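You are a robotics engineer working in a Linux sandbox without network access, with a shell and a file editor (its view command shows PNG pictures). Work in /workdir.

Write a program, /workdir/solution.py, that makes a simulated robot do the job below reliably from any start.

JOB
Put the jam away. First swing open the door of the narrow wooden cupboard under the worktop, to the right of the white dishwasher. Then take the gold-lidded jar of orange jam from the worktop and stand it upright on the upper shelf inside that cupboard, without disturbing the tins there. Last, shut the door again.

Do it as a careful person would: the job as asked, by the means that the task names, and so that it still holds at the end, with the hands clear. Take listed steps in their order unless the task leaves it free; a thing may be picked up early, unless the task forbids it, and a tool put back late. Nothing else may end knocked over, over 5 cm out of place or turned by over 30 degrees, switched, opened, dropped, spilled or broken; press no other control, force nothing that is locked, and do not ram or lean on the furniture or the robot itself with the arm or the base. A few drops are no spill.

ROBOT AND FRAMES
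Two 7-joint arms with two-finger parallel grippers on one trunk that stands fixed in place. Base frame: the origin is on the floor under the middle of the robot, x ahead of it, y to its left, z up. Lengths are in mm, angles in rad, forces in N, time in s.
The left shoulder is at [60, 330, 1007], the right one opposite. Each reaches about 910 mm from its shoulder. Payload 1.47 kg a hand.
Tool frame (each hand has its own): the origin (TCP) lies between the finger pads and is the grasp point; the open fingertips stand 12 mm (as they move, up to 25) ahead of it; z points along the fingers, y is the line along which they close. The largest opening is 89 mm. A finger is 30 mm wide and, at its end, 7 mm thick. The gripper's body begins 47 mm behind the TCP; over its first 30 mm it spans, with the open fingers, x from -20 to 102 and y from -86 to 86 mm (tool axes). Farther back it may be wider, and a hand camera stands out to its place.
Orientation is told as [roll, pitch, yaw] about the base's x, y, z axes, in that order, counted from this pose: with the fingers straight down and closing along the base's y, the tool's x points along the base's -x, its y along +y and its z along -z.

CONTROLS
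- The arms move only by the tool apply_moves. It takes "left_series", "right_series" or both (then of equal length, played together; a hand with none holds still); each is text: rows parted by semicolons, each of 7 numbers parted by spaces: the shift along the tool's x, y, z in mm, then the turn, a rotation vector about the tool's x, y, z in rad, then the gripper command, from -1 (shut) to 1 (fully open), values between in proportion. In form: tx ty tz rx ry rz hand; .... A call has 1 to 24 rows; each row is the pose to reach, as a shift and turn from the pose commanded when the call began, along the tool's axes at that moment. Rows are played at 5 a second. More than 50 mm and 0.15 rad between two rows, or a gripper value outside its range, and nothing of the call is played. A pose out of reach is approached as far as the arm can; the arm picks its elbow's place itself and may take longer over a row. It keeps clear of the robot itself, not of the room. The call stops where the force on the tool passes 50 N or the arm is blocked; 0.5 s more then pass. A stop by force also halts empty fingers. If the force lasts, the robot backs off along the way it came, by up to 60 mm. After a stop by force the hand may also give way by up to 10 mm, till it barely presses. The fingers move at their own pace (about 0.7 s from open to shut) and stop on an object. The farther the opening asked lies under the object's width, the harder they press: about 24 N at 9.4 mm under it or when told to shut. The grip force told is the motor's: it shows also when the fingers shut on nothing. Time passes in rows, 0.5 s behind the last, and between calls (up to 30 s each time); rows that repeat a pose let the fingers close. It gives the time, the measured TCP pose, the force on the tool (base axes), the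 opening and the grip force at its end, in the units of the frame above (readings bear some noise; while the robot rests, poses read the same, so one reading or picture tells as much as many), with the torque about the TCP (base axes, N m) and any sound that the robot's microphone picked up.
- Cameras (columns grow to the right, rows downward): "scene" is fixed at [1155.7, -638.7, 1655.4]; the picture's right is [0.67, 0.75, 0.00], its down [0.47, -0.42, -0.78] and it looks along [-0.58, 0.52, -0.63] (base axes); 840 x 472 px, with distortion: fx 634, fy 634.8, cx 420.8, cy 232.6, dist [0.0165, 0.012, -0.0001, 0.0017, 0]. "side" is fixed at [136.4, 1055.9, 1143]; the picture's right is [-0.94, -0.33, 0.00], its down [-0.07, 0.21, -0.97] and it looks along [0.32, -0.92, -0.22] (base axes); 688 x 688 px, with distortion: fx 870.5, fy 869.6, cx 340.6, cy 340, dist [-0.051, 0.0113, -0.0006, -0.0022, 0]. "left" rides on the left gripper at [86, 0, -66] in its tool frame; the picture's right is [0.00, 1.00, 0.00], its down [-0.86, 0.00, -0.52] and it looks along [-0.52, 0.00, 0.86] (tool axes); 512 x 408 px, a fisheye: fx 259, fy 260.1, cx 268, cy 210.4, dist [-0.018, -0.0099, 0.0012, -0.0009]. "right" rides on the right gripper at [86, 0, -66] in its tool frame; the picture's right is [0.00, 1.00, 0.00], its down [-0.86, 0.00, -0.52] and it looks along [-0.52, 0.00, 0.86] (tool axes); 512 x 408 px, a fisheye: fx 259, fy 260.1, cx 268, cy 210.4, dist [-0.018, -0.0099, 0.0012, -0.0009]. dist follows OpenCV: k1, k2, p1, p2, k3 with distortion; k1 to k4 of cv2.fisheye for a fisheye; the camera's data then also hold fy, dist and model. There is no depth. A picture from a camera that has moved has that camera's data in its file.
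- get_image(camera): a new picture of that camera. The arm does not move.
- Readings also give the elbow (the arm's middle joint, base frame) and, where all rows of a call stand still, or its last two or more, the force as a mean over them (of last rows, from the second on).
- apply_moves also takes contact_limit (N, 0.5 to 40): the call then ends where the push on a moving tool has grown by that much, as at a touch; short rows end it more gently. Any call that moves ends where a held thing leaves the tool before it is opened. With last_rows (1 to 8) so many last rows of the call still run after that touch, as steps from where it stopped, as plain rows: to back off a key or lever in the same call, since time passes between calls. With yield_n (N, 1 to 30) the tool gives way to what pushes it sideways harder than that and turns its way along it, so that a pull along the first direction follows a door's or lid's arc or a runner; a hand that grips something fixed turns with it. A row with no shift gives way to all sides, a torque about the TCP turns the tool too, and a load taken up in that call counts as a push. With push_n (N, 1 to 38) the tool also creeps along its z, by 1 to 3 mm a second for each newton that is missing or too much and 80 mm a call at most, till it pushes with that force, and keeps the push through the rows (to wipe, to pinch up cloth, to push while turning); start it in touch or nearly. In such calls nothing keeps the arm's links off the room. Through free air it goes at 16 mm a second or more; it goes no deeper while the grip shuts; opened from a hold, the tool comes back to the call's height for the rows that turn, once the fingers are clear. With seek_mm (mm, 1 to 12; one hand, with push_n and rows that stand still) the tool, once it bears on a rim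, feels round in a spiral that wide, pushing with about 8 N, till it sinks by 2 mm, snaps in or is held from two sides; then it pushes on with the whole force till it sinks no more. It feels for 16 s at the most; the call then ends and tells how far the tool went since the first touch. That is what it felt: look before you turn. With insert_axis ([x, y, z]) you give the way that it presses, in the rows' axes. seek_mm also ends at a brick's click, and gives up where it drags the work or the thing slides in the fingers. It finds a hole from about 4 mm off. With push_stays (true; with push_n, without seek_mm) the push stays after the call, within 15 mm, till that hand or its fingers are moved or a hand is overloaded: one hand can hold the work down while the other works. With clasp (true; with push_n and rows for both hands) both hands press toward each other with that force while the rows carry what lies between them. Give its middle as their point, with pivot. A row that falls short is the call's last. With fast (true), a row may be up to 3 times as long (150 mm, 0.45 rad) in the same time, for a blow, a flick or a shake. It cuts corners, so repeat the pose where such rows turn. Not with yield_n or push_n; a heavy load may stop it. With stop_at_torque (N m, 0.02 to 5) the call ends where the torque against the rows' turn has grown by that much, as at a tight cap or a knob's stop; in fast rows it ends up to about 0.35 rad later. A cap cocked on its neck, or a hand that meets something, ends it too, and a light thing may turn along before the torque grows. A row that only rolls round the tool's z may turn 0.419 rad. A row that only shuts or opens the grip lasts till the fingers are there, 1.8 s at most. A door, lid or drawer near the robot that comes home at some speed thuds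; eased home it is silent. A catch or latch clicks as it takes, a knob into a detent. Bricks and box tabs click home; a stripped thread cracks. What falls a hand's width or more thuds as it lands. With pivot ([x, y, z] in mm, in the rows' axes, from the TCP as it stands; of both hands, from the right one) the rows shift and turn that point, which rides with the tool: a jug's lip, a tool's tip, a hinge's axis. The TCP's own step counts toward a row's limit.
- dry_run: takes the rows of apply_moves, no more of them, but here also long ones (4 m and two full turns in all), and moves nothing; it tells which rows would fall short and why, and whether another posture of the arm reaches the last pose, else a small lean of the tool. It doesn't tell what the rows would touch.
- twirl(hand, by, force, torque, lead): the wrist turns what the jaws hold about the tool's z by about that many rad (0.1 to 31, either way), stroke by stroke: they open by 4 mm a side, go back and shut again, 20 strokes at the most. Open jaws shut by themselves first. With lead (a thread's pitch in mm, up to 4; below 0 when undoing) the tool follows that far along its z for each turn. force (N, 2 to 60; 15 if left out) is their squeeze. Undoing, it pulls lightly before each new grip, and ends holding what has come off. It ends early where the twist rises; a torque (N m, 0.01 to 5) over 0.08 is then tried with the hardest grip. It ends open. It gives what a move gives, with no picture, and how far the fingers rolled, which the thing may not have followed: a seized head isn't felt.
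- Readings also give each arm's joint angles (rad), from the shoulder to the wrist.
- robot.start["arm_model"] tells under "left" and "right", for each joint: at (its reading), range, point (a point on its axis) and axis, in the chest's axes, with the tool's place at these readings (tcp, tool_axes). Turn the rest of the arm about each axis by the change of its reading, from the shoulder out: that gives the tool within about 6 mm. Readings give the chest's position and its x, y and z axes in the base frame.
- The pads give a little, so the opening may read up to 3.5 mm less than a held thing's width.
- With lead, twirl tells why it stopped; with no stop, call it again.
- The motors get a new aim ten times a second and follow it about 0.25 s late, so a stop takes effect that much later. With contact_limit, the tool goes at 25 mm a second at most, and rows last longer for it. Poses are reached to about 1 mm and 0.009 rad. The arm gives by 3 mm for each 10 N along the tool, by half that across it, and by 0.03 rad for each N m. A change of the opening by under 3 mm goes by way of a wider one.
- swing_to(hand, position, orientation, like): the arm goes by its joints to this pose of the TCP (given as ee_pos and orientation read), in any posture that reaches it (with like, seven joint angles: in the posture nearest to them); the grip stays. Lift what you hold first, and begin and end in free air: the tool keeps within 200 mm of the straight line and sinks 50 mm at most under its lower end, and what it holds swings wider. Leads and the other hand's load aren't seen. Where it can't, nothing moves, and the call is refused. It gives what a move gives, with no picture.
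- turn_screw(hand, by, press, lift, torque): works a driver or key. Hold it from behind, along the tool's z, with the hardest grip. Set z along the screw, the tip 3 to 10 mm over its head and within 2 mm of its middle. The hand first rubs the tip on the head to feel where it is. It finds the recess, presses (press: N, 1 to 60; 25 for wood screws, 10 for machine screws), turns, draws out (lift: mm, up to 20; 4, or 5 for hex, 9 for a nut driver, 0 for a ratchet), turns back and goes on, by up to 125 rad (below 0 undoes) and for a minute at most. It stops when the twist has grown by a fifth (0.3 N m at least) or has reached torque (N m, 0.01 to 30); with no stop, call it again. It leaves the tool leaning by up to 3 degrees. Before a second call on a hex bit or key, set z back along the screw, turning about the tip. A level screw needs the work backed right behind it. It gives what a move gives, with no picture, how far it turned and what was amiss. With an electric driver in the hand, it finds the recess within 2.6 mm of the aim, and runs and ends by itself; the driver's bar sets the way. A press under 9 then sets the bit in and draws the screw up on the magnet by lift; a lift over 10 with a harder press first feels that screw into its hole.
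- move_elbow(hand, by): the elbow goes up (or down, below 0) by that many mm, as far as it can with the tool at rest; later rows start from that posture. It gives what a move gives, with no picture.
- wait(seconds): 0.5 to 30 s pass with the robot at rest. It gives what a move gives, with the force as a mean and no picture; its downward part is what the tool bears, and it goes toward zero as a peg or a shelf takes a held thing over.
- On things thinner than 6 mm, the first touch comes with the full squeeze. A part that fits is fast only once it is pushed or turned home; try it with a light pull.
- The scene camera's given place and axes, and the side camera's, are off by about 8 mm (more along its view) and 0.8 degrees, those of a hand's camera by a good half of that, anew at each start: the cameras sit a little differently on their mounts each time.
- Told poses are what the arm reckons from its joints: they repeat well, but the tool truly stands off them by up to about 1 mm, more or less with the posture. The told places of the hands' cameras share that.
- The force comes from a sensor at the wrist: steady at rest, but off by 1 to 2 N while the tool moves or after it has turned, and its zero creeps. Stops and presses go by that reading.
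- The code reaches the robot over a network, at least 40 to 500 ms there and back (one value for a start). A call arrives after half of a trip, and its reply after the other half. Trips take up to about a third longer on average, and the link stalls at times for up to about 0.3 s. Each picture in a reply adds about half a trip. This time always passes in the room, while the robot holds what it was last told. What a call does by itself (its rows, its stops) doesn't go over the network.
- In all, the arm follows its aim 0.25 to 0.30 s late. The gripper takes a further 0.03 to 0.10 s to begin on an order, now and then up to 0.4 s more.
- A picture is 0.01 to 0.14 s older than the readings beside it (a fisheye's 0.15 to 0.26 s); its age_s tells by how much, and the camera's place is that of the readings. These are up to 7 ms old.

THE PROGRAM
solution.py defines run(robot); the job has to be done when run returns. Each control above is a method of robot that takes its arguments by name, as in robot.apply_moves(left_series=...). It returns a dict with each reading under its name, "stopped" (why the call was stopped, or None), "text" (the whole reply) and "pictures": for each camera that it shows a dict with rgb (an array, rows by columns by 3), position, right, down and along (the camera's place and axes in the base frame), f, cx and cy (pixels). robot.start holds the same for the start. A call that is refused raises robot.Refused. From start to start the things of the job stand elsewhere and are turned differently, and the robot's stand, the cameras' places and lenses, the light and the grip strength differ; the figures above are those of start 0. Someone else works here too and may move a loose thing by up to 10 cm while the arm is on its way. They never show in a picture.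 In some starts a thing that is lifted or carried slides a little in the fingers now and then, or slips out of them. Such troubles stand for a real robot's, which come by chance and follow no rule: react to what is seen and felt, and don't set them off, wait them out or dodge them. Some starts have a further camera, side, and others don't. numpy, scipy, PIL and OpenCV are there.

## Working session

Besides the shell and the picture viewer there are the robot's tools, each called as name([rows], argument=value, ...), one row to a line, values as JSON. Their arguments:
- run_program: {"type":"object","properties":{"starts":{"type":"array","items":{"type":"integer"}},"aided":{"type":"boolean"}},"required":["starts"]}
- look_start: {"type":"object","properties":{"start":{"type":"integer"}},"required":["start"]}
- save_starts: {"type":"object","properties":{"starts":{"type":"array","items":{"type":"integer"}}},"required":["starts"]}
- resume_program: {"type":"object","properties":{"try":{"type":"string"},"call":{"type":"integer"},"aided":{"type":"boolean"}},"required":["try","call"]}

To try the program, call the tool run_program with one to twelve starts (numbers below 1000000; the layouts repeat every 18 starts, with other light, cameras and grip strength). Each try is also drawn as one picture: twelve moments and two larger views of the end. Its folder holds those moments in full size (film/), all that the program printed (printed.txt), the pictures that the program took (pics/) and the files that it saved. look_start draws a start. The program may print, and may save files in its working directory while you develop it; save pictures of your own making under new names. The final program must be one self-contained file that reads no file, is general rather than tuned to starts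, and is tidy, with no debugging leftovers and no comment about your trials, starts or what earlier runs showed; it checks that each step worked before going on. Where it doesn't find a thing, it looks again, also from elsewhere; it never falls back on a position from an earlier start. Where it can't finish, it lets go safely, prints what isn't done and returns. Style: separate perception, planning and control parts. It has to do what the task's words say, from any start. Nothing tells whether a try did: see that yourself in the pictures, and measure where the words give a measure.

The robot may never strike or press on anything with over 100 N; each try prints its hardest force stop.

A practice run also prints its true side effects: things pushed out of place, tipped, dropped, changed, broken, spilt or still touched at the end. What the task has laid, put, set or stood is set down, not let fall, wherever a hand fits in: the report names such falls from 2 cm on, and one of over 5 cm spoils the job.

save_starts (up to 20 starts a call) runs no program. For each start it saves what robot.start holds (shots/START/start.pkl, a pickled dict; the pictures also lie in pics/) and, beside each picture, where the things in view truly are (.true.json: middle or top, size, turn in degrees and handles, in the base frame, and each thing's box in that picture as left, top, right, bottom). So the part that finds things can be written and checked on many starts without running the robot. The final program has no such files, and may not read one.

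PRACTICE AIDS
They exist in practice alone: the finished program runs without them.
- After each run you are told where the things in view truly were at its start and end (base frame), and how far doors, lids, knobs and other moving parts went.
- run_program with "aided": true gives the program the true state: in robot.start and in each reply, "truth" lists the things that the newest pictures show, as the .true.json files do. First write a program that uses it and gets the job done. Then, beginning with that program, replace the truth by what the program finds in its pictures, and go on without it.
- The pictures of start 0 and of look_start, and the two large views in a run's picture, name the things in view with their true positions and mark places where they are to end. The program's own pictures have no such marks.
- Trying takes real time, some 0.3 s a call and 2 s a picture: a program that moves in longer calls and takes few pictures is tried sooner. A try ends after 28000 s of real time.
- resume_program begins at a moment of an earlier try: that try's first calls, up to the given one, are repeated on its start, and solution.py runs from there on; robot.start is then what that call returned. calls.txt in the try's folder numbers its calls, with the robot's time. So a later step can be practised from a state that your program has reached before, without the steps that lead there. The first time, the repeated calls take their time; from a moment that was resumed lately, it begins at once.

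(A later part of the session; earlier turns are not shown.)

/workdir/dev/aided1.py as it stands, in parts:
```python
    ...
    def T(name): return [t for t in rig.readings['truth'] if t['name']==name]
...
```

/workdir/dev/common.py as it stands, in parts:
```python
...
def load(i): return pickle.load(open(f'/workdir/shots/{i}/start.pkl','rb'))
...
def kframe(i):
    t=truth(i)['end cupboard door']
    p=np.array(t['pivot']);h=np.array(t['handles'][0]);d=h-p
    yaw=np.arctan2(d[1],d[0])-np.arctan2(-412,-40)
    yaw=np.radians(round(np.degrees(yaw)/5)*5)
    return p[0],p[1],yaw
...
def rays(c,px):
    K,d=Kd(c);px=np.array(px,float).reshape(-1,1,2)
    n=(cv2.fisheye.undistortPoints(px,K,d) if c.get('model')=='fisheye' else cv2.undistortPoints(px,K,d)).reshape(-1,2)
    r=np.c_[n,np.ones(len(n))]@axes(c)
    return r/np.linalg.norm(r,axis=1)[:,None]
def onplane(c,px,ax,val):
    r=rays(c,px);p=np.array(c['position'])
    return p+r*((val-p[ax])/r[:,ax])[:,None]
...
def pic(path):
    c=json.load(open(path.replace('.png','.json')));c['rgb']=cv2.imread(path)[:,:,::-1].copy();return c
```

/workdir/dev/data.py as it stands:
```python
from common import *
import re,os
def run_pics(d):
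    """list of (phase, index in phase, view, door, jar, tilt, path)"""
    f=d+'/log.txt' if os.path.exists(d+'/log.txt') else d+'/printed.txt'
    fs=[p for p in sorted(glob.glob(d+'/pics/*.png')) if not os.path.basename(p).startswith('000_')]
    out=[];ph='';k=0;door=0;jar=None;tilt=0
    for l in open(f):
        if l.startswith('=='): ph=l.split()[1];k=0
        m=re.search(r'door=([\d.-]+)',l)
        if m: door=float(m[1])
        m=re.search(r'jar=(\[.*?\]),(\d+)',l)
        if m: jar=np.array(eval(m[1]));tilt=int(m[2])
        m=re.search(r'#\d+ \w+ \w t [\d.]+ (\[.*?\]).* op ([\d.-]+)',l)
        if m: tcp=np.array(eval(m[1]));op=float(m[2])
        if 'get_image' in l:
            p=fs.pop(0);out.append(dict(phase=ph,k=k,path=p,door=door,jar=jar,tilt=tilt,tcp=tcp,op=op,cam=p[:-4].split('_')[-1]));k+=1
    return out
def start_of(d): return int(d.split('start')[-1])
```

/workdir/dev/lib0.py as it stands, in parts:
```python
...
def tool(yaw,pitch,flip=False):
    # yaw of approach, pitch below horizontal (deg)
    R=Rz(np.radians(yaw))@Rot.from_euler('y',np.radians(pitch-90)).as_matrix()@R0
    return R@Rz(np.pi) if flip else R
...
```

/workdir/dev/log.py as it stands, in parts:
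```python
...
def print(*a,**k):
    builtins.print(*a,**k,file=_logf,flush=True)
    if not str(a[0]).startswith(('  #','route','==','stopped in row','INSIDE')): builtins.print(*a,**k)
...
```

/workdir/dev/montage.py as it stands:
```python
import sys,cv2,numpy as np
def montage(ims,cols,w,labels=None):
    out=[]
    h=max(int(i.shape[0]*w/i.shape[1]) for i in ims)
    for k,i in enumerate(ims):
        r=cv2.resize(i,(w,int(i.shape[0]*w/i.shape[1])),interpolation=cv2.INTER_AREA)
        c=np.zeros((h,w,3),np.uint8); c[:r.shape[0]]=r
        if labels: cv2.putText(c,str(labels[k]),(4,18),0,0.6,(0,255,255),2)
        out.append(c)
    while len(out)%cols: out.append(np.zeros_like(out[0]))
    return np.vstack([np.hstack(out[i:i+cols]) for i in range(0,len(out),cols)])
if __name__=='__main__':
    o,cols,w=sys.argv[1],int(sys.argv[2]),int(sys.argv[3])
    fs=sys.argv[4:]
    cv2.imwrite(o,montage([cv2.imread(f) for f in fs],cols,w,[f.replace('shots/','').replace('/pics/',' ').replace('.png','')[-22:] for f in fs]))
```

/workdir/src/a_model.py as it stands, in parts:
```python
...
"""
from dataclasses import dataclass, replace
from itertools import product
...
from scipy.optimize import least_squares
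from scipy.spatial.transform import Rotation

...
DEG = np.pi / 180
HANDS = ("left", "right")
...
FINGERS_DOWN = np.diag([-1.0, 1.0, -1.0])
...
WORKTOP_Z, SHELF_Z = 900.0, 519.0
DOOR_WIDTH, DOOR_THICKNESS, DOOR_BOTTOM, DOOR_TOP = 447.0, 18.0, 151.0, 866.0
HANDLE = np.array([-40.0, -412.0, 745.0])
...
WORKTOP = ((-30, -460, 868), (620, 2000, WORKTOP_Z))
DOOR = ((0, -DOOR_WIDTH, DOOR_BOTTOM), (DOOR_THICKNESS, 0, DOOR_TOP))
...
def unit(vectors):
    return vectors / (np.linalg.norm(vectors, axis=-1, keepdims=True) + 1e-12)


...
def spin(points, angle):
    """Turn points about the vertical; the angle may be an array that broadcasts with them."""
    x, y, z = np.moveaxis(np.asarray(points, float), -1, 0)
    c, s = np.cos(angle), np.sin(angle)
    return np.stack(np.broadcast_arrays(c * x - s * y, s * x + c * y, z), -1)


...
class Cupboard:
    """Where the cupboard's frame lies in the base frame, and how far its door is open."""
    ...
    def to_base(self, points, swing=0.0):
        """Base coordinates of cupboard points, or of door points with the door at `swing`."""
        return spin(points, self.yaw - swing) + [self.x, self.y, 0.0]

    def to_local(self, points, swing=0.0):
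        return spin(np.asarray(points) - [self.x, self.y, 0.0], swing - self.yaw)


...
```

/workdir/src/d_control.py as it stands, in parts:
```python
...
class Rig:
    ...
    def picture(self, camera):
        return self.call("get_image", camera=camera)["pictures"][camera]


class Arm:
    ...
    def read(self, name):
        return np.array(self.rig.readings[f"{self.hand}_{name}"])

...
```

View /workdir/dev/o.png

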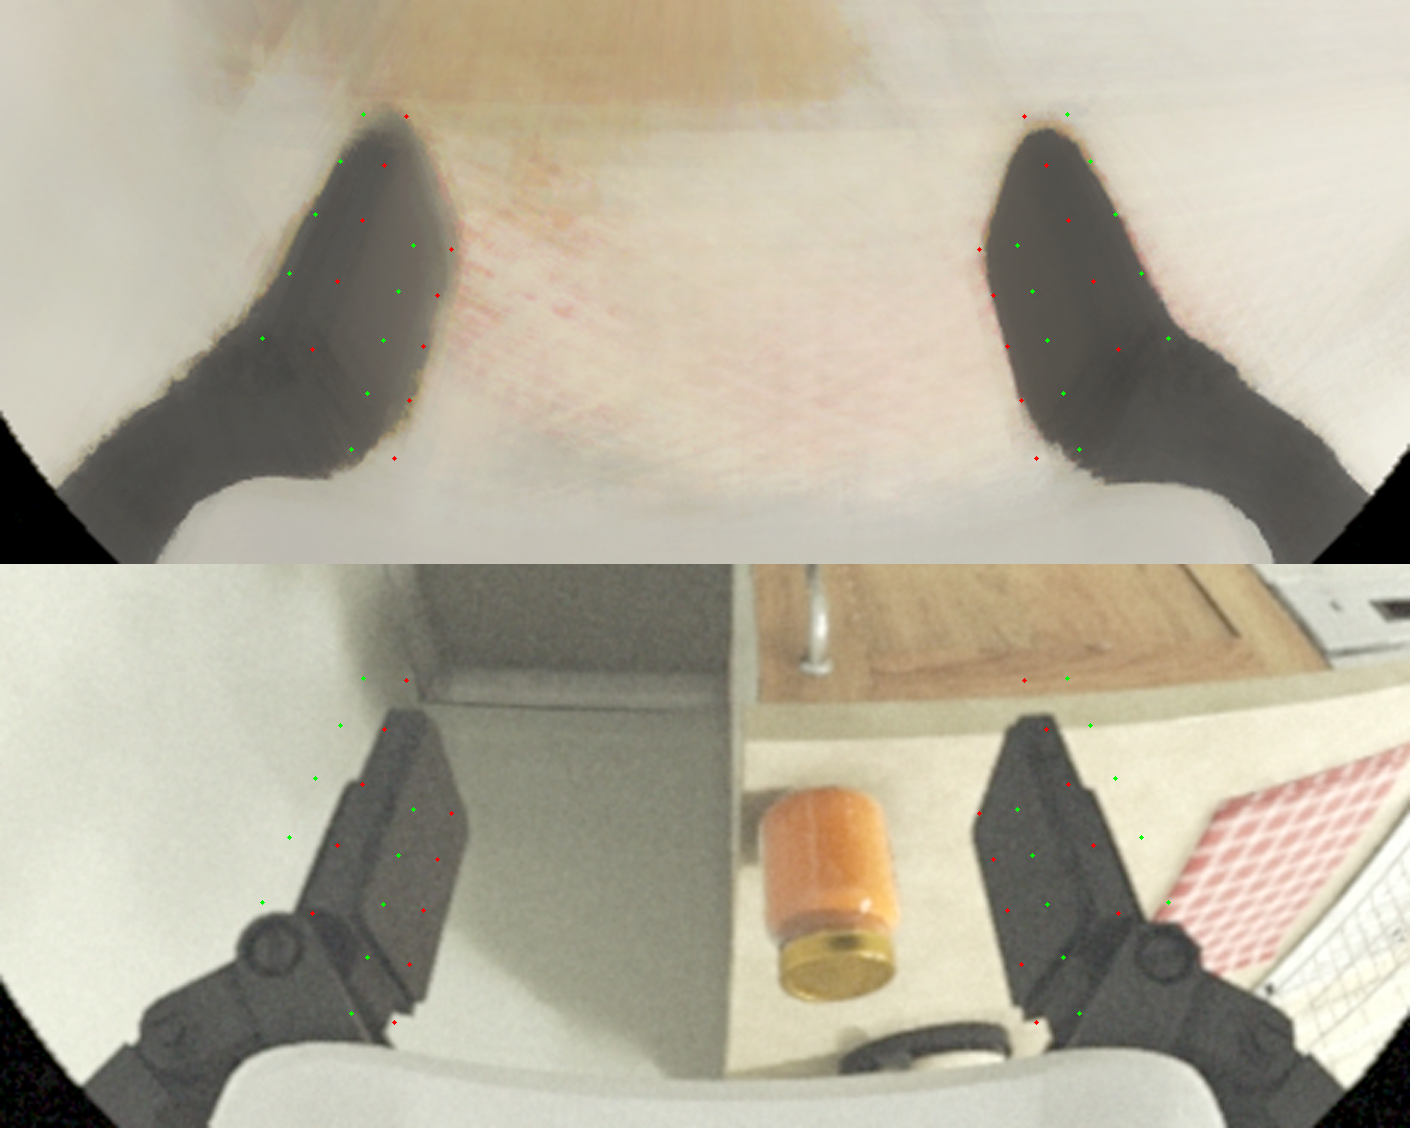

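```bash
cd /workdir/src && sed -i 's/^from scipy.spatial.transform import Rotation/from scipy.spatial import ConvexHull\nfrom scipy.spatial.transform import Rotation/; s/^from dataclasses import/from copy import copy\nfrom dataclasses import/' a_model.py && cat > b_see.py <<'E'
# ======================================================================================
# Perception
# ======================================================================================

HAND_MOUNT_SPREAD = np.array([3, 3, 4, 0.006, 0.006, 0.006])
FIXED_MOUNT_SPREAD = np.array([8, 8, 14, 0.014, 0.014, 0.014])
# The open gripper's right half in the tool frame: its pad, and all that hides the room.
FINGER_PAD = ((-14.5, 44.4, -20), (14.5, 50.4, 12))
GRIPPER_HALF = (((-19, 39, -35), (19, 57, 17)), ((-22, 30, -80), (26, 95, -17)),
                ((-40, 0, -150), (36, 60, -43)))
LEAST_STEP = {"warmth": 0.1, "coolness": 0.1, "vividness": 0.3, "light": 0.12, "dark": 0.25}


def corners(box):
    return np.array(list(product(*zip(*box))), float)


def crosses(eye, points, box):
    """Which of the lines from the eye to the points pass through the box."""
    ends = (np.array(box, float) - eye[..., None, :]) / (points - eye + 1e-9)[..., None, :]
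    return ends.min(-2).max(-1).clip(0) < ends.max(-2).min(-1).clip(None, 1)


class View:
    """A picture, the camera that took it, and the colour measures that things are found by."""

    def __init__(self, camera, picture, tool=None):
        self.camera, self.tool = camera, tool
        self.position = self.told_position = np.array(picture["position"], float)
        self.axes = self.told_axes = np.array([picture[key] for key in ("right", "down", "along")])
        self.focal = np.array([picture["f"], picture.get("fy", picture["f"])])
        self.centre = np.array([picture["cx"], picture["cy"]])
        self.fisheye = picture.get("model") == "fisheye"
        self.distortion = np.array(picture.get("dist", np.zeros(5)), float)
        rgb = cv2.GaussianBlur(np.asarray(picture["rgb"], np.float32), (0, 0), 0.8)
        red, green, blue = np.moveaxis(np.log(rgb + 8), -1, 0)
        light = np.log(rgb.mean(-1) + 8)
        lit = rgb.mean(-1) > 25
        warmth = red - blue - np.quantile((red - blue)[lit], 0.25)
        redness = red - green - np.quantile((red - green)[lit], 0.25)
        warmth -= 3 * (redness - 0.65 * warmth - 0.05).clip(0)      # red is not wood, jam or gold
        self.channels = {"warmth": warmth, "coolness": -warmth, "vividness": warmth.clip(None, 1.0),
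                         "light": light, "dark": -light}

    def mounted(self, error):
        """This view with its camera shifted and turned by `error`, in the camera's axes."""
        view = copy(self)
        view.position = self.told_position + error[:3] @ self.told_axes
        view.axes = Rotation.from_rotvec(error[3:]).as_matrix() @ self.told_axes
        return view

    def project(self, points):
        """The pixels of points, and which of them lie in the picture."""
        x, y, z = np.moveaxis((points - self.position) @ self.axes.T, -1, 0)
        aside = np.hypot(x, y) + 1e-9
        angle = np.arctan2(aside, z)
        if self.fisheye:
            scale = angle * np.polyval([*self.distortion[3::-1], 1], angle ** 2) / aside
            x, y, inside = x * scale, y * scale, angle < 1.03
        else:
            k1, k2, p1, p2, k3 = self.distortion
            x, y, inside = x / z.clip(1), y / z.clip(1), angle < 0.95
            square = x * x + y * y
            scale = np.polyval([k3, k2, k1, 1], square) + 2 * (p1 * y + p2 * x)
            x, y = x * scale + p2 * square, y * scale + p1 * square
        pixels = np.stack([x, y], -1) * self.focal + self.centre
        size = np.array(self.channels["light"].shape[::-1])
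        return pixels, inside & ((pixels > 1) & (pixels < size - 2)).all(-1)

    def sample(self, channel, points, past_gripper=True):
        """A colour measure at the points, and which of them the picture shows."""
        pixels, shown = self.project(points)
        if past_gripper and self.tool is not None:
            eye, local = self.to_tool(self.position), self.to_tool(points)
            for mirror, box in product(([1, 1, 1], [1, -1, 1]), GRIPPER_HALF):
                shown &= ~crosses(eye * mirror, local * mirror, box)
        values = map_coordinates(self.channels[channel], np.moveaxis(pixels[..., ::-1], -1, 0),
                                 order=1, mode="nearest")
        return values, shown

    def to_tool(self, points):
        return (points - self.tool[0]) @ self.tool[1]


@dataclass
class Outline:
    """The outline in one view of a convex body, inside which a colour measure is high."""
    view: View
    vertices: np.ndarray
    channel: str
    wanted: callable = None         # tells which points of the outline are to be used
    past_gripper: bool = True


class Trace:
    """The edges that a picture shows near an outline, within `reach` pixels."""

    def __init__(self, outline, reach):
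        view = outline.view
        hull = ConvexHull(np.vstack([outline.vertices, view.position]), qhull_options="QJ")
        grazing = hull.simplices.max(1) == len(outline.vertices)
        ends = np.sort(hull.simplices[grazing], axis=1)[:, :2]
        sights = unit(outline.vertices[ends] - view.position)
        counts = np.ceil(np.linalg.norm(sights[:, 0] - sights[:, 1], axis=1) / 0.02).astype(int)
        self.ends = np.repeat(ends, counts, axis=0)
        self.shares = np.concatenate([(np.arange(count) + 0.5) / count for count in counts])
        self.outward = np.repeat(hull.equations[grazing, :3], counts, axis=0)

        points = self.points(outline)
        offsets = np.arange(-reach - 2, reach + 2.1, 0.5)[:, None] / view.focal[0]
        ranges = np.linalg.norm(points - view.position, axis=1, keepdims=True)
        probes = points[:, None] + offsets * (ranges * self.outward)[:, None]
        values, shown = view.sample(outline.channel, probes, outline.past_gripper)
        steps = (values[:, :-8] - values[:, 8:]) * (shown[:, :-8] & shown[:, 8:])
        near_best = np.abs(np.arange(steps.shape[1]) - steps.argmax(1)[:, None]) <= 5
        weights = (steps - 0.6 * steps.max(1, keepdims=True)).clip(0) * near_best + 1e-12
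        edges = (weights[..., None] * probes[:, 4:-4]).sum(1) / weights.sum(1, keepdims=True)
        self.rays = unit(edges - view.position) @ view.axes.T
        self.expected = shown[:, 2 * reach:2 * reach + 9].all(1)
        if outline.wanted:
            self.expected &= outline.wanted(points)
        self.found = self.expected & (steps.max(1) > LEAST_STEP[outline.channel])

    def points(self, outline):
        first, second = np.moveaxis(outline.vertices[self.ends], 1, 0)
        return first + self.shares[:, None] * (second - first)

    def misses(self, outline):
        """By how many pixels this outline lies outside each edge that was found."""
        view = outline.view
        apart = unit(self.points(outline) - view.position) - self.rays @ view.axes
        return view.focal[0] * (apart * self.outward).sum(1)[self.found]


def fit_outlines(outlines_of, guess, spread, reaches):
    """The numbers near `guess` whose outlines best meet the pictures' edges.

    Also returns, for each outline, how many of its points met an edge and how many should have.
    """
    guess, spread = np.array(guess, float), np.array(spread, float)
    change = np.zeros(len(guess))
    for reach in reaches:
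        traces = [Trace(outline, reach) for outline in outlines_of(guess + spread * change)]

        def misses_at(trial):
            outlines = outlines_of(guess + spread * trial)
            return [trace.misses(outline) for trace, outline in zip(traces, outlines)]

        def residuals(trial):
            misses, scale = np.concatenate(misses_at(trial)), reach / 4
            return np.r_[scale * np.sign(misses) * np.sqrt(np.log1p((misses / scale) ** 2)), trial]

        change = least_squares(residuals, change, method="lm", ftol=1e-3).x
    return guess + spread * change, np.array(
        [((np.abs(misses) < 2).sum(), trace.expected.sum())
         for trace, misses in zip(traces, misses_at(change))])


def well_met(tally, least_points, least_share):
    met, expected = tally.reshape(-1, 2).sum(0)
    return met >= max(least_points, least_share * expected)


def finger_outlines(view):
    def clear_of_linkage(points):
        _, y, z = view.to_tool(points).T
        return (z > 1) | ((np.abs(y) < 45) & (z > -18))

    if view.tool is None:
        return []
    position, axes = view.tool
    return [Outline(view, position + (corners(FINGER_PAD) * [1, side, 1]) @ axes.T, "dark",
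                    clear_of_linkage, past_gripper=False) for side in (-1, 1)]


def door_outline(view, cupboard):
    def past_worktop(points):
        return ~crosses(cupboard.to_local(view.position), cupboard.to_local(points), WORKTOP)

    return Outline(view, cupboard.to_base(corners(DOOR), cupboard.door), "warmth", past_worktop)


def worktop_outlines(view, cupboard):
    """The worktop's bright top, and its lower edge where that passes before the shut door."""
    def near_corner(points):
        x, y, _ = cupboard.to_local(points).T
        return (x < 330) & (y < 300)

    def before_door(points):
        x, y, z = cupboard.to_local(points).T
        return (x < 0) & (-DOOR_WIDTH < y) & (y < 0) & (z < WORKTOP_Z - 20)

    low, high = np.array(WORKTOP).clip(None, [400, 400, WORKTOP_Z])
    top = corners((low, high))[1::2]
    return [Outline(view, cupboard.to_base(top), "light", near_corner),
            Outline(view, cupboard.to_base(corners((low, high))), "coolness", before_door)]


def cupboard_scores(views, places):
    """How well each (x, y, yaw) puts a wooden door where wood is seen, with none round it."""
    face = np.array(list(product([0], np.arange(-560, 250, 75), np.arange(230, 800, 110))), float)
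    wooden = np.where((face[:, 1] < 0) & (face[:, 1] > -DOOR_WIDTH), 1.0, -1.0)
    origins, yaws = places * [1, 1, 0], places[:, 2]
    points = spin(face, yaws[:, None]) + origins[:, None]
    scores = np.zeros(len(places))
    for view in views:
        eyes = spin(view.position - origins, -yaws)[:, None]
        warmth, shown = view.sample("warmth", points)
        shown &= ~crosses(eyes, face, WORKTOP)
        facing = np.sqrt(unit(face - eyes)[..., 0].clip(0))
        wood = ((warmth - 0.2) / 0.15).clip(0, 1)
        scores += (shown * facing * np.where(wooden > 0, wood - 0.3, -wood)).sum(1)
    return scores


def find_cupboard(views):
    """A rough place of the cupboard from views of its shut door."""
    steps = np.array([60, 60, 10 * DEG])
    places = np.array(list(product(np.arange(450, 1000, steps[0]), np.arange(-450, 600, steps[1]),
                                   np.arange(-80 * DEG, 55 * DEG, steps[2]))))
    for kept in (40, 20, 10):
        best = places[np.argsort(-cupboard_scores(views, places))[:kept]]
        steps /= 2
        places = (best[:, None] + steps * list(product((-1, 0, 1), repeat=3))).reshape(-1, 3)
        places = np.unique(places.round(4), axis=0)
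    return Cupboard(*places[cupboard_scores(views, places).argmax()])


def fit_cupboard(views, rough):
    """The cupboard's exact place and each camera's mounting error, or None if it isn't there."""
    cameras = sorted({view.camera for view in views})

    def unpack(numbers):
        return Cupboard(*numbers[:3]), dict(zip(cameras, numbers[3:].reshape(-1, 6)))

    def outlines_of(numbers):
        cupboard, mounts = unpack(numbers)
        mounted = [view.mounted(mounts[view.camera]) for view in views]
        return [door_outline(view, cupboard) for view in mounted] + [
            outline for view in mounted
            for outline in worktop_outlines(view, cupboard) + finger_outlines(view)]

    spreads = [HAND_MOUNT_SPREAD if camera in HANDS else FIXED_MOUNT_SPREAD for camera in cameras]
    numbers, tally = fit_outlines(
        outlines_of, np.r_[rough.x, rough.y, rough.yaw, np.zeros(6 * len(cameras))],
        np.concatenate([[50, 50, 0.1], *spreads]), (24, 16, 10, 6, 4, 3))
    return unpack(numbers) if well_met(tally[:len(views)], 50, 0.5) else None


def measure_door(view, cupboard):
    """The angle that the door stands at, or None if the view doesn't show it."""
    def outlines_of(numbers):
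        return [door_outline(view, replace(cupboard, door=numbers[0]))]

    def support(angle):
        return Trace(outlines_of([angle])[0], 5).found.sum()

    guesses = [cupboard.door, max(np.arange(0, 110, 1.5) * DEG, key=support)]
    (angle,), tally = max((fit_outlines(outlines_of, [guess], [0.2], (12, 6, 4))
                           for guess in guesses), key=lambda fit: fit[1][0, 0])
    return angle if well_met(tally, 25, 0.4) else None


E
cat > ../dev/tsee.py <<'E'
import sys,time,glob
from common import load,truth,kframe,pic
from data import run_pics,start_of
exec(open('../src/a_model.py').read()+open('../src/b_see.py').read()+open('../src/c_plan.py').read())
np.set_printoptions(precision=1,suppress=True,linewidth=200)
CAM=np.array([[0,1,0],[-.856,0,-.517],[-.517,0,.856]])
def sviews(i,cams=('left','right','scene','side')):
    s=load(i)
    return [View(n,p,(np.array(s[n+'_ee_pos']),Rotation.from_euler('xyz',s[n+'_orientation']).as_matrix()@FINGERS_DOWN) if n in HANDS else None) for n,p in s['pictures'].items() if n in cams]
def rview(p):
    c=pic(p['path']);A=np.array([c['right'],c['down'],c['along']])
    v=View(p['cam'],c,(p['tcp'],A.T@CAM) if p['cam'] in HANDS else None);v.rgb=c['rgb'];return v
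def err(c,i):
    t=Cupboard(*kframe(i));return np.r_[(t.to_local(c.to_base(HANDLE))-HANDLE)[:2],(c.yaw-t.yaw)/DEG]
E
cd ../dev; cat > t1.py <<'E'
from tsee import *
E=[];M=[]
for i in range(int(sys.argv[1]),36,2):
    t=time.time();vs=sviews(i,('left','right','scene'));r=find_cupboard(vs);t1=time.time();f=fit_cupboard(vs,r)
    print(i,err(r,i),err(f[0],i) if f else None,*( [f[1][h]*[1,1,1,57,57,57] for h in HANDS] if f else []),'%.1f %.1f'%(t1-t,time.time()-t1),flush=True)
    if f: E.append(err(f[0],i));M+=[f[1][h]*[1,1,1,570,570,570] for h in HANDS]
print(np.mean(E,0),np.std(E,0),np.mean(M,0),np.std(M,0))
E
export OMP_NUM_THREADS=1; python3 t1.py 0 > a.txt 2>&1 & python3 t1.py 1 > b.txt 2>&1; wait; cat a.txt b.txt
```

```text
0 [ 17.6 -14.4   6.3] [ 1.9 -0.6  0. ] [ 0.8  2.4  6.6 -0.1  0.1 -0.2] [-0.3 -0.4  9.4  0.6  0.1  0.2] 1.4 0.9
2 [-16.5  -6.5  -1.3] [5.2 0.3 0.1] [4.4 0.9 3.5 0.3 0.2 0.2] [-3.3 -6.5 -3.6  0.3 -0.  -0.1] 1.3 1.0
4 [21.4 16.5 -1.2] [ 7.  -8.1  0.2] [-3.4  2.2 -0.1 -0.3  0.3 -0.6] [ 4.   2.3 -5.9 -0.5  0.3 -0.1] 1.5 1.1
6 [ 36.1 -31.9   5. ] [5.6 0.3 0.3] [-2.3 -3.8  1.1  0.3 -0.1 -0.1] [ 4.2 -2.9  0.8  0.4  0.1  0. ] 1.0 0.8
8 [-24.1   7.5  -5. ] [  6.8 -22.3   0.1] [ 3.   1.4  1.5 -0.4  1.7  0.2] [ 3.6 -3.9  3.2  0.2 -0.3 -0. ] 1.0 1.2
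10 [16.1 -6.9  5. ] [ 4.9 -0.7  0.2] [-2.8  1.5  3.   0.7  0.3 -0. ] [-1.3 -1.5 -8.2 -0.1  0.3 -0.1] 1.1 0.8
12 [28.4 -4.   1.2] [ 4.4 -2.4  0.2] [ 4.4 -1.5 -1.4  0.3 -0.5  0. ] [ 0.6  3.3  5.6 -0.3  0.3  0.2] 1.1 0.8
14 [ 3.6 26.1 -3.7] [4.3 1.  0.1] [-1.  -1.  -1.5  0.4 -0.  -0.4] [-2.  -2.9  2.5 -0.3 -0.4  0. ] 1.0 1.0
16 [-11.5   1.   -1.2] [3.4 2.1 0.6] [-1.5 -0.9 -2.3  0.2  0.1 -0.2] [-1.3 -0.4 -4.8  0.1  0.2 -0.4] 1.0 0.8
18 [ 7.  19.6 -2.5] [ 3.6 -0.9  0. ] [-1.6  4.4 -1.8  0.9  0.4 -0.2] [-0.8 -3.7 -3.4  0.4  0.2  0. ] 1.0 0.8
20 [-7.1 21.8 -6.3] [ 5.  -2.7  0.1] [ 3.2 -2.   3.7  0.6 -0.3 -0.1] [-0.4 -2.1  2.9  0.1 -0.1 -0.2] 1.1 1.3
22 [25.1 -0.4 -0. ] [ 5.4 -1.   0. ] [ 5.3 -2.3  0.8  0.4  0.6  0.5] [ 1.1 -3.6  1.9 -0.2 -0.5  0.2] 1.4 1.0
24 [ 1.7 27.6 -5. ] [ 4.6 -0.7  0.1] [-0.8  3.7  5.4  0.6  0.4 -0.1] [-2.4 -3.2  7.   0.2 -0.1 -0.2] 1.2 0.9
26 [11.3 11.3 -3.7] [ 5.9 -0.4 -0. ] [-0.4 -1.3  3.3  0.3  0.2 -0.3] [ 0.3  3.9  3.6  0.3  0.4 -0.3] 1.1 1.0
28 [13.   8.6  2.5] [ 4.  -1.4  0.2] [-0.6 -0.2 -8.7  0.3  0.2 -0.5] [ 0.3 -3.8 -2.4  0.3 -0.1  0.2] 1.2 0.8
30 [ 17.8 -25.2   1.2] [ 5.1 -0.6  0.5] [-0.4 -5.3 -0.3  0.3 -0.1  0.1] [-1.   3.7  2.7  0.  -0.5  0.2] 1.1 1.0
32 [-12.4  10.2  -3.8] [ 5.6  1.6 -0. ] [-1.2 -1.2 -3.3  0.3 -0.1  0.2] [  1.7   1.2 -12.5   0.3  -0.   -0.3] 1.1 0.9
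34 [ 23.  -16.4   2.5] [4.2 0.5 0.2] [-0.6  1.8  0.1  0.6  0.  -0.3] [ 2.6 -2.8  5.2  0.1  0.1  0.2] 1.2 1.2
[ 4.8 -2.   0.2] [1.2 5.4 0.2] [ 0.3 -0.7  0.4  2.1  0.9 -0.6] [2.4 2.8 4.6 3.2 3.8 2.3]
1 [ 27.  -31.7   3.7] [ 5.9 -1.6  0.1] [ 3.2 -0.4 -6.2  0.7  0.   0.1] [-2.4  2.  -3.7 -0.  -0.2  0.1] 1.4 1.1
3 [ 3.1 17.5 -3.8] [ 3.4 -1.4  0.2] [ 1.5  1.7 -2.4  0.6  0.2 -0.1] [ 0.6 -5.7 -5.3  0.1  0.7  0.4] 1.1 0.8
5 [  3.9 -21.6  -0. ] [ 4.9 -4.4 -0. ] [1.6 1.1 0.3 0.2 0.6 0.2] [ 0.9 -2.3 -0.8  0.2  0.1  0.2] 1.1 1.3
7 [19.4 -3.2 -0. ] [ 5.2 -0.7  0.3] [-7.  -3.3 -0.8  0.   0.3  0.1] [ 4.4 -0.4  0.5  0.   0.1  0.2] 1.1 0.9
9 [-2.9 -6.4 -2.5] [ 6.1 -3.2  0.1] [ 7.3 -4.2  0.9 -0.1 -0.   0.3] [ 0.6 -0.6 -1.1  0.3  0.4  0.2] 1.0 0.8
11 [-16.5  16.   -1.2] [ 4.1 -0.   0.1] [ 2.6 -1.7  1.9  0.2  0.1  0. ] [ 1.8 -3.6  5.5 -0.2  0.2  0.2] 1.0 1.1
13 [12.5  7.5  0. ] [-3.8 -1.2 -0. ] [-2.8  0.8 -1.8  0.1 -0.2 -0.4] [ 3.2  5.1  3.5 -0.6  0.1 -0.2] 1.0 0.8
15 [18.   6.7 -0. ] [ 5.8 -0.6 -0.1] [-2.9 -3.1  1.4  0.2  0.5 -0.5] [ 1.4  5.4  1.2  0.2 -0.3 -0.1] 1.0 0.8
17 [-17.7 -12.8  -3.8] [ 5.9 -0.5 -0. ] [ 4.2 -4.9 12.5  0.5  0.1  0.1] [ 0.4 -1.7  1.1  0.1  0.6 -0.3] 1.0 0.9
19 [ 16.5 -15.8   1.2] [ 4.  -2.6 -0.1] [-1.8 -2.9  5.   0.5 -0.1 -0. ] [-0.9 -1.  14.3  0.3 -0.1 -0.2] 1.0 1.0
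21 [-11.9  18.5  -3.8] [ 4.7 -0.2  0.1] [-1.6  2.3 -5.7  0.1 -0.1  0.3] [5.1 0.7 5.9 0.2 0.6 0.3] 1.0 1.1
23 [27.2 -7.   2.5] [ 5.1 -1.6 -0.1] [-5.8 -2.3  9.   0.2  0.2  0.1] [ 0.2 -1.2  4.1  0.3 -0.1 -0.2] 1.0 0.9
25 [ -7.1 -40.3  -0. ] [  8.1 -56.8   0.9] [ 7.9  0.9  9.9 -1.7  2.3 -0.9] [-2.9  3.9  8.4  0.7 -0.4 -0.3] 1.1 1.0
27 [ 9.  -8.3  1.2] [ 4.4 -2.5  0. ] [6.4 1.7 4.6 0.3 0.1 0.3] [ 1.8  1.7 11.   0.7  0.4 -0.1] 1.1 1.1
29 [ 3.1 18.5 -3.8] [ 7.1 -0.2  0.1] [-2.1 -1.7  2.6  0.1 -0.1  0.4] [-1.4 -1.7 -0.9  0.3  0.2 -0.1] 1.2 0.8
31 [ 12.5 -22.5   0. ] [-0.3 -0.8  0.1] [ 4.8  1.9  2.3 -0.4  0.1 -0.2] [ 3.9 -2.3 12.6  0.4 -0.3  0.2] 1.0 0.8
33 [14.4 13.  -1.2] [  5.4 -23.5  -0. ] [ 2.7 -1.3 -5.1 -0.4  1.8 -0.2] [-0.6 -3.4 -5.6  0.7 -0.5 -0.2] 1.2 1.0
35 [  3.9 -21.6  -0. ] [  6.3 -11.2  -0. ] [-3.8 -0.1  1.1 -0.4  0.8  0.1] [-0.2  1.6 19.6  0.  -0.4 -0.2] 1.2 0.8
[ 4.6 -6.3  0.1] [ 2.7 13.4  0.2] [ 0.8 -0.5  2.8  1.2  2.2 -0.1] [3.4 2.6 6.1 4.5 5.5 2.8]
```

```bash
cd /workdir/dev; cat >> tsee.py <<'E'
from montage import montage
def draw(rgb,outlines,reach=4,z=2):
    im=cv2.resize(rgb[:,:,::-1],None,fx=z,fy=z,interpolation=cv2.INTER_CUBIC)
    for o in outlines:
        t=Trace(o,reach);px,_=o.view.project(t.points(o));ex,_=o.view.project(o.view.position+100*t.rays@o.view.axes)
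        for p,e,x,f in zip(px,ex,t.expected,t.found):
            if x: cv2.circle(im,tuple(((p+.5)*z).astype(int).tolist()),2,(0,200,0) if f else (0,0,255),-1)
            if f: cv2.circle(im,tuple(((e+.5)*z).astype(int).tolist()),1,(255,0,255),-1)
    return im
E
cat > t2.py <<'E'
from tsee import *
ims=[]
for i in map(int,sys.argv[1:]):
    vs=sviews(i,('left','right','scene'));c,m=fit_cupboard(vs,find_cupboard(vs));print(err(c,i),m['scene'])
    for v in vs:
        v=v.mounted(m[v.camera]);ims.append(draw(load(i)['pictures'][v.camera]['rgb'],[door_outline(v,c)]+worktop_outlines(v,c)+finger_outlines(v)))
cv2.imwrite('o.png',montage(ims,3,620))
E
python3 t2.py 25 35
```

```text
[  8.1 -56.8   0.9] [21.1  1.  10.1 -0.   0.  -0. ]
[  6.3 -11.2  -0. ] [ 5.7  5.2 -9.4 -0.   0.  -0. ]
```

View /workdir/dev/o.png

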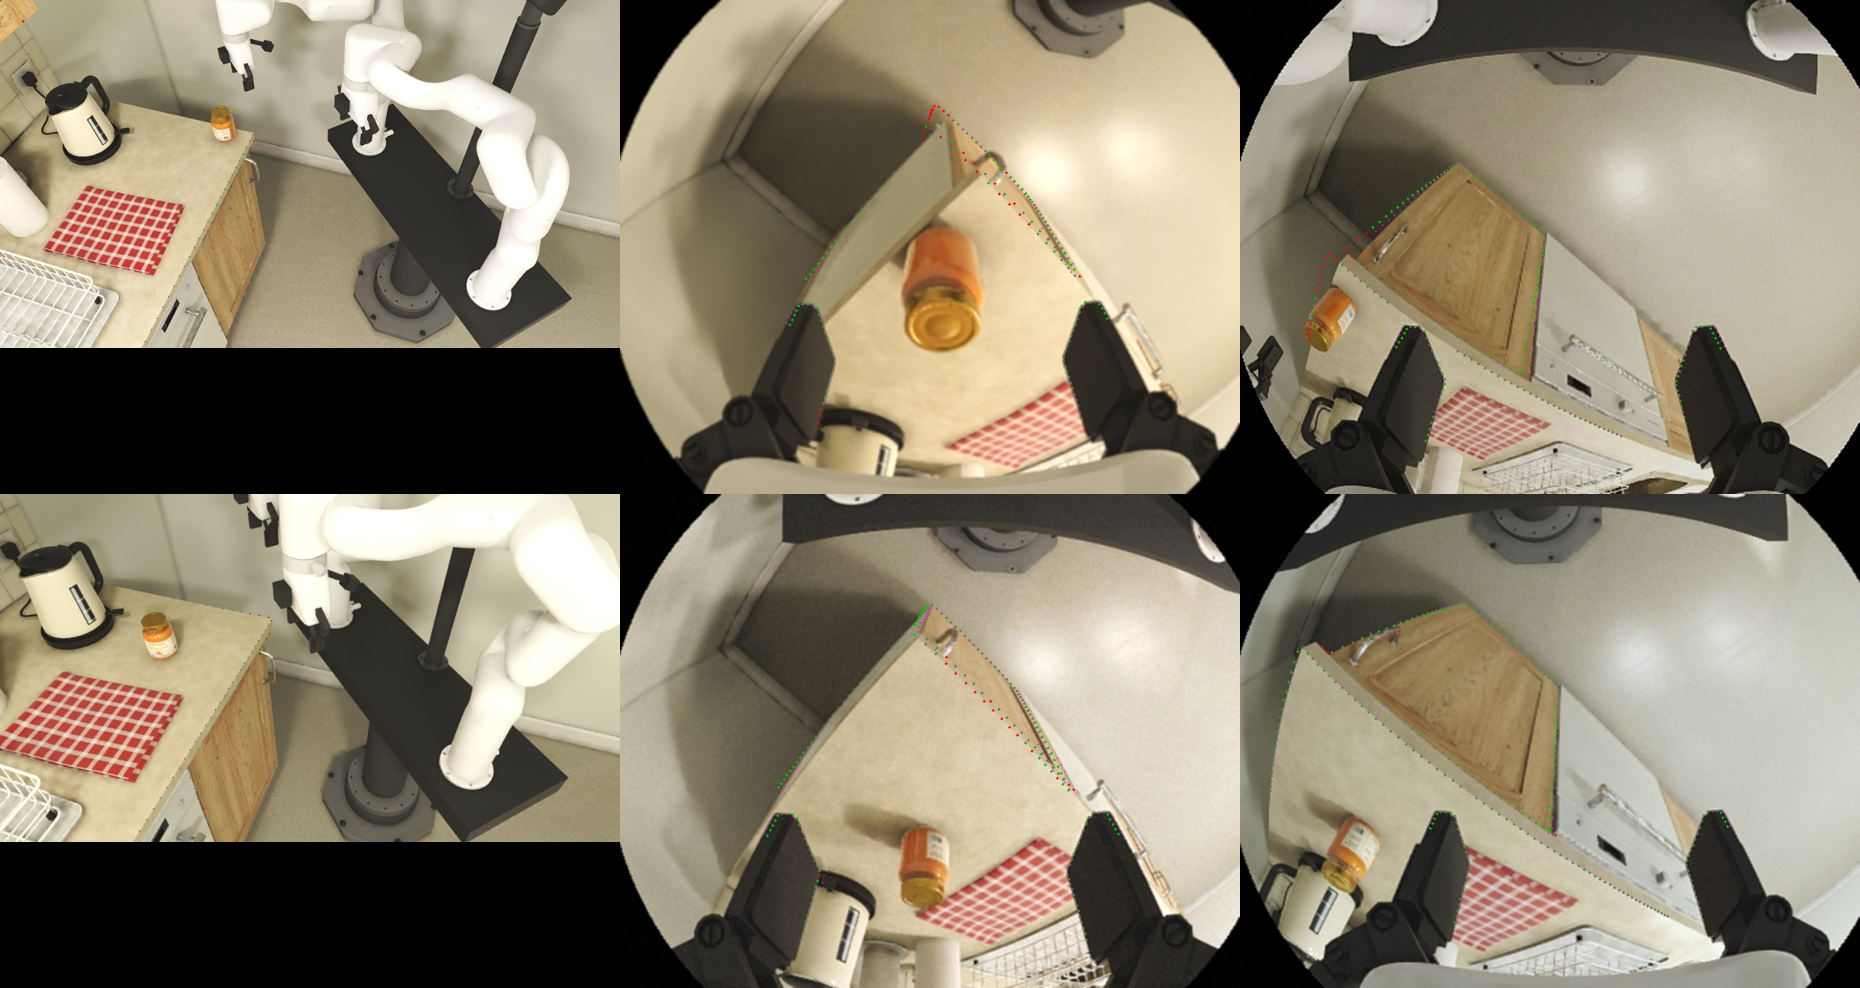

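```bash
cd /workdir/dev; cat > t3.py <<'E'
import tsee
from tsee import *
R=[]
runs={start_of(d):d for d in glob.glob('../runs/00[45]*')}
for i in list(runs)+list(range(18,30)):
    vs=sviews(i)
    if i in runs:
        ps=run_pics(runs[i]);vs+=[rview(p) for p in ps if p['phase']=='handle' and abs(p['door'])<0.1]
    cams=sorted({v.camera for v in vs});c=Cupboard(*kframe(i))
    def outl(n):
        tsee.WORKTOP=((n[0],n[1],n[2]),(620,2000,900.));tsee.DOOR=((n[3],n[4],n[5]),(n[3]+18,n[6],866));tsee.FINGER_PAD=((-n[7],n[8],-20),(n[7],n[9],n[10]))
        m=dict(zip(cams,n[11:].reshape(-1,6)));o=[]
        for v in vs:
            v=v.mounted(m[v.camera]);o+=[door_outline(v,c)]+worktop_outlines(v,c)+finger_outlines(v)
        return o
    g=np.r_[-26,-460,868,0,-447,151,0,14.5,44.4,50.4,12,np.zeros(6*len(cams))]
    sp=np.concatenate([[5,5,5,1,5,10,5,1,.3,1,1]]+[HAND_MOUNT_SPREAD if k in HANDS else FIXED_MOUNT_SPREAD for k in cams])
    n,t=fit_outlines(outl,g,sp,(12,8,6,4,3));R.append(n[:11])
    if i in runs: print(i,n[:11],t.sum(0))
print(np.median(R[:9],0),np.median(R,0),np.std(R,0),sep='\n')
E
python3 t3.py
```

```text
13 [ -24.5 -459.2  870.6   -0.7 -445.5  171.5    2.9   14.4   44.4   51.8   11. ] [1056 1131]
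4 [ -24.2 -457.9  871.     1.7 -444.1  167.1    8.4   14.4   44.1   51.3   10.7] [1090 1213]
14 [ -27.3 -459.6  871.1   -1.1 -446.8  149.7    4.4   14.5   44.6   51.9   10.7] [1152 1251]
7 [ -24.1 -458.5  871.    -0.3 -445.9  159.3    4.1   14.5   44.5   51.7   10. ] [756 842]
15 [ -26.1 -459.3  871.    -0.9 -446.   160.8    3.8   14.5   44.5   51.6   11.5] [1044 1183]
9 [ -25.5 -460.9  871.5   -0.2 -447.3  158.8    3.3   14.6   44.5   51.9   10.9] [1159 1246]
8 [ -27.4 -459.5  871.2   -1.9 -446.7  144.7    6.7   14.8   45.1   52.6   10. ] [ 999 1126]
1 [ -23.9 -459.4  871.     0.8 -446.7  161.8    4.9   14.4   44.4   51.8    9.5] [1152 1208]
10 [ -24.  -459.8  871.2   -0.6 -446.2  160.7    3.7   14.6   44.3   51.7   10.2] [1112 1172]
[ -24.5 -459.4  871.    -0.6 -446.2  160.7    4.1   14.5   44.5   51.8   10.7]
[ -26.  -460.6  871.    -0.6 -447.2  158.8    2.4   14.5   44.4   51.7   11. ]
[1.2 1.  0.3 0.7 1.7 5.7 2.5 0.1 0.2 0.3 0.6]
```

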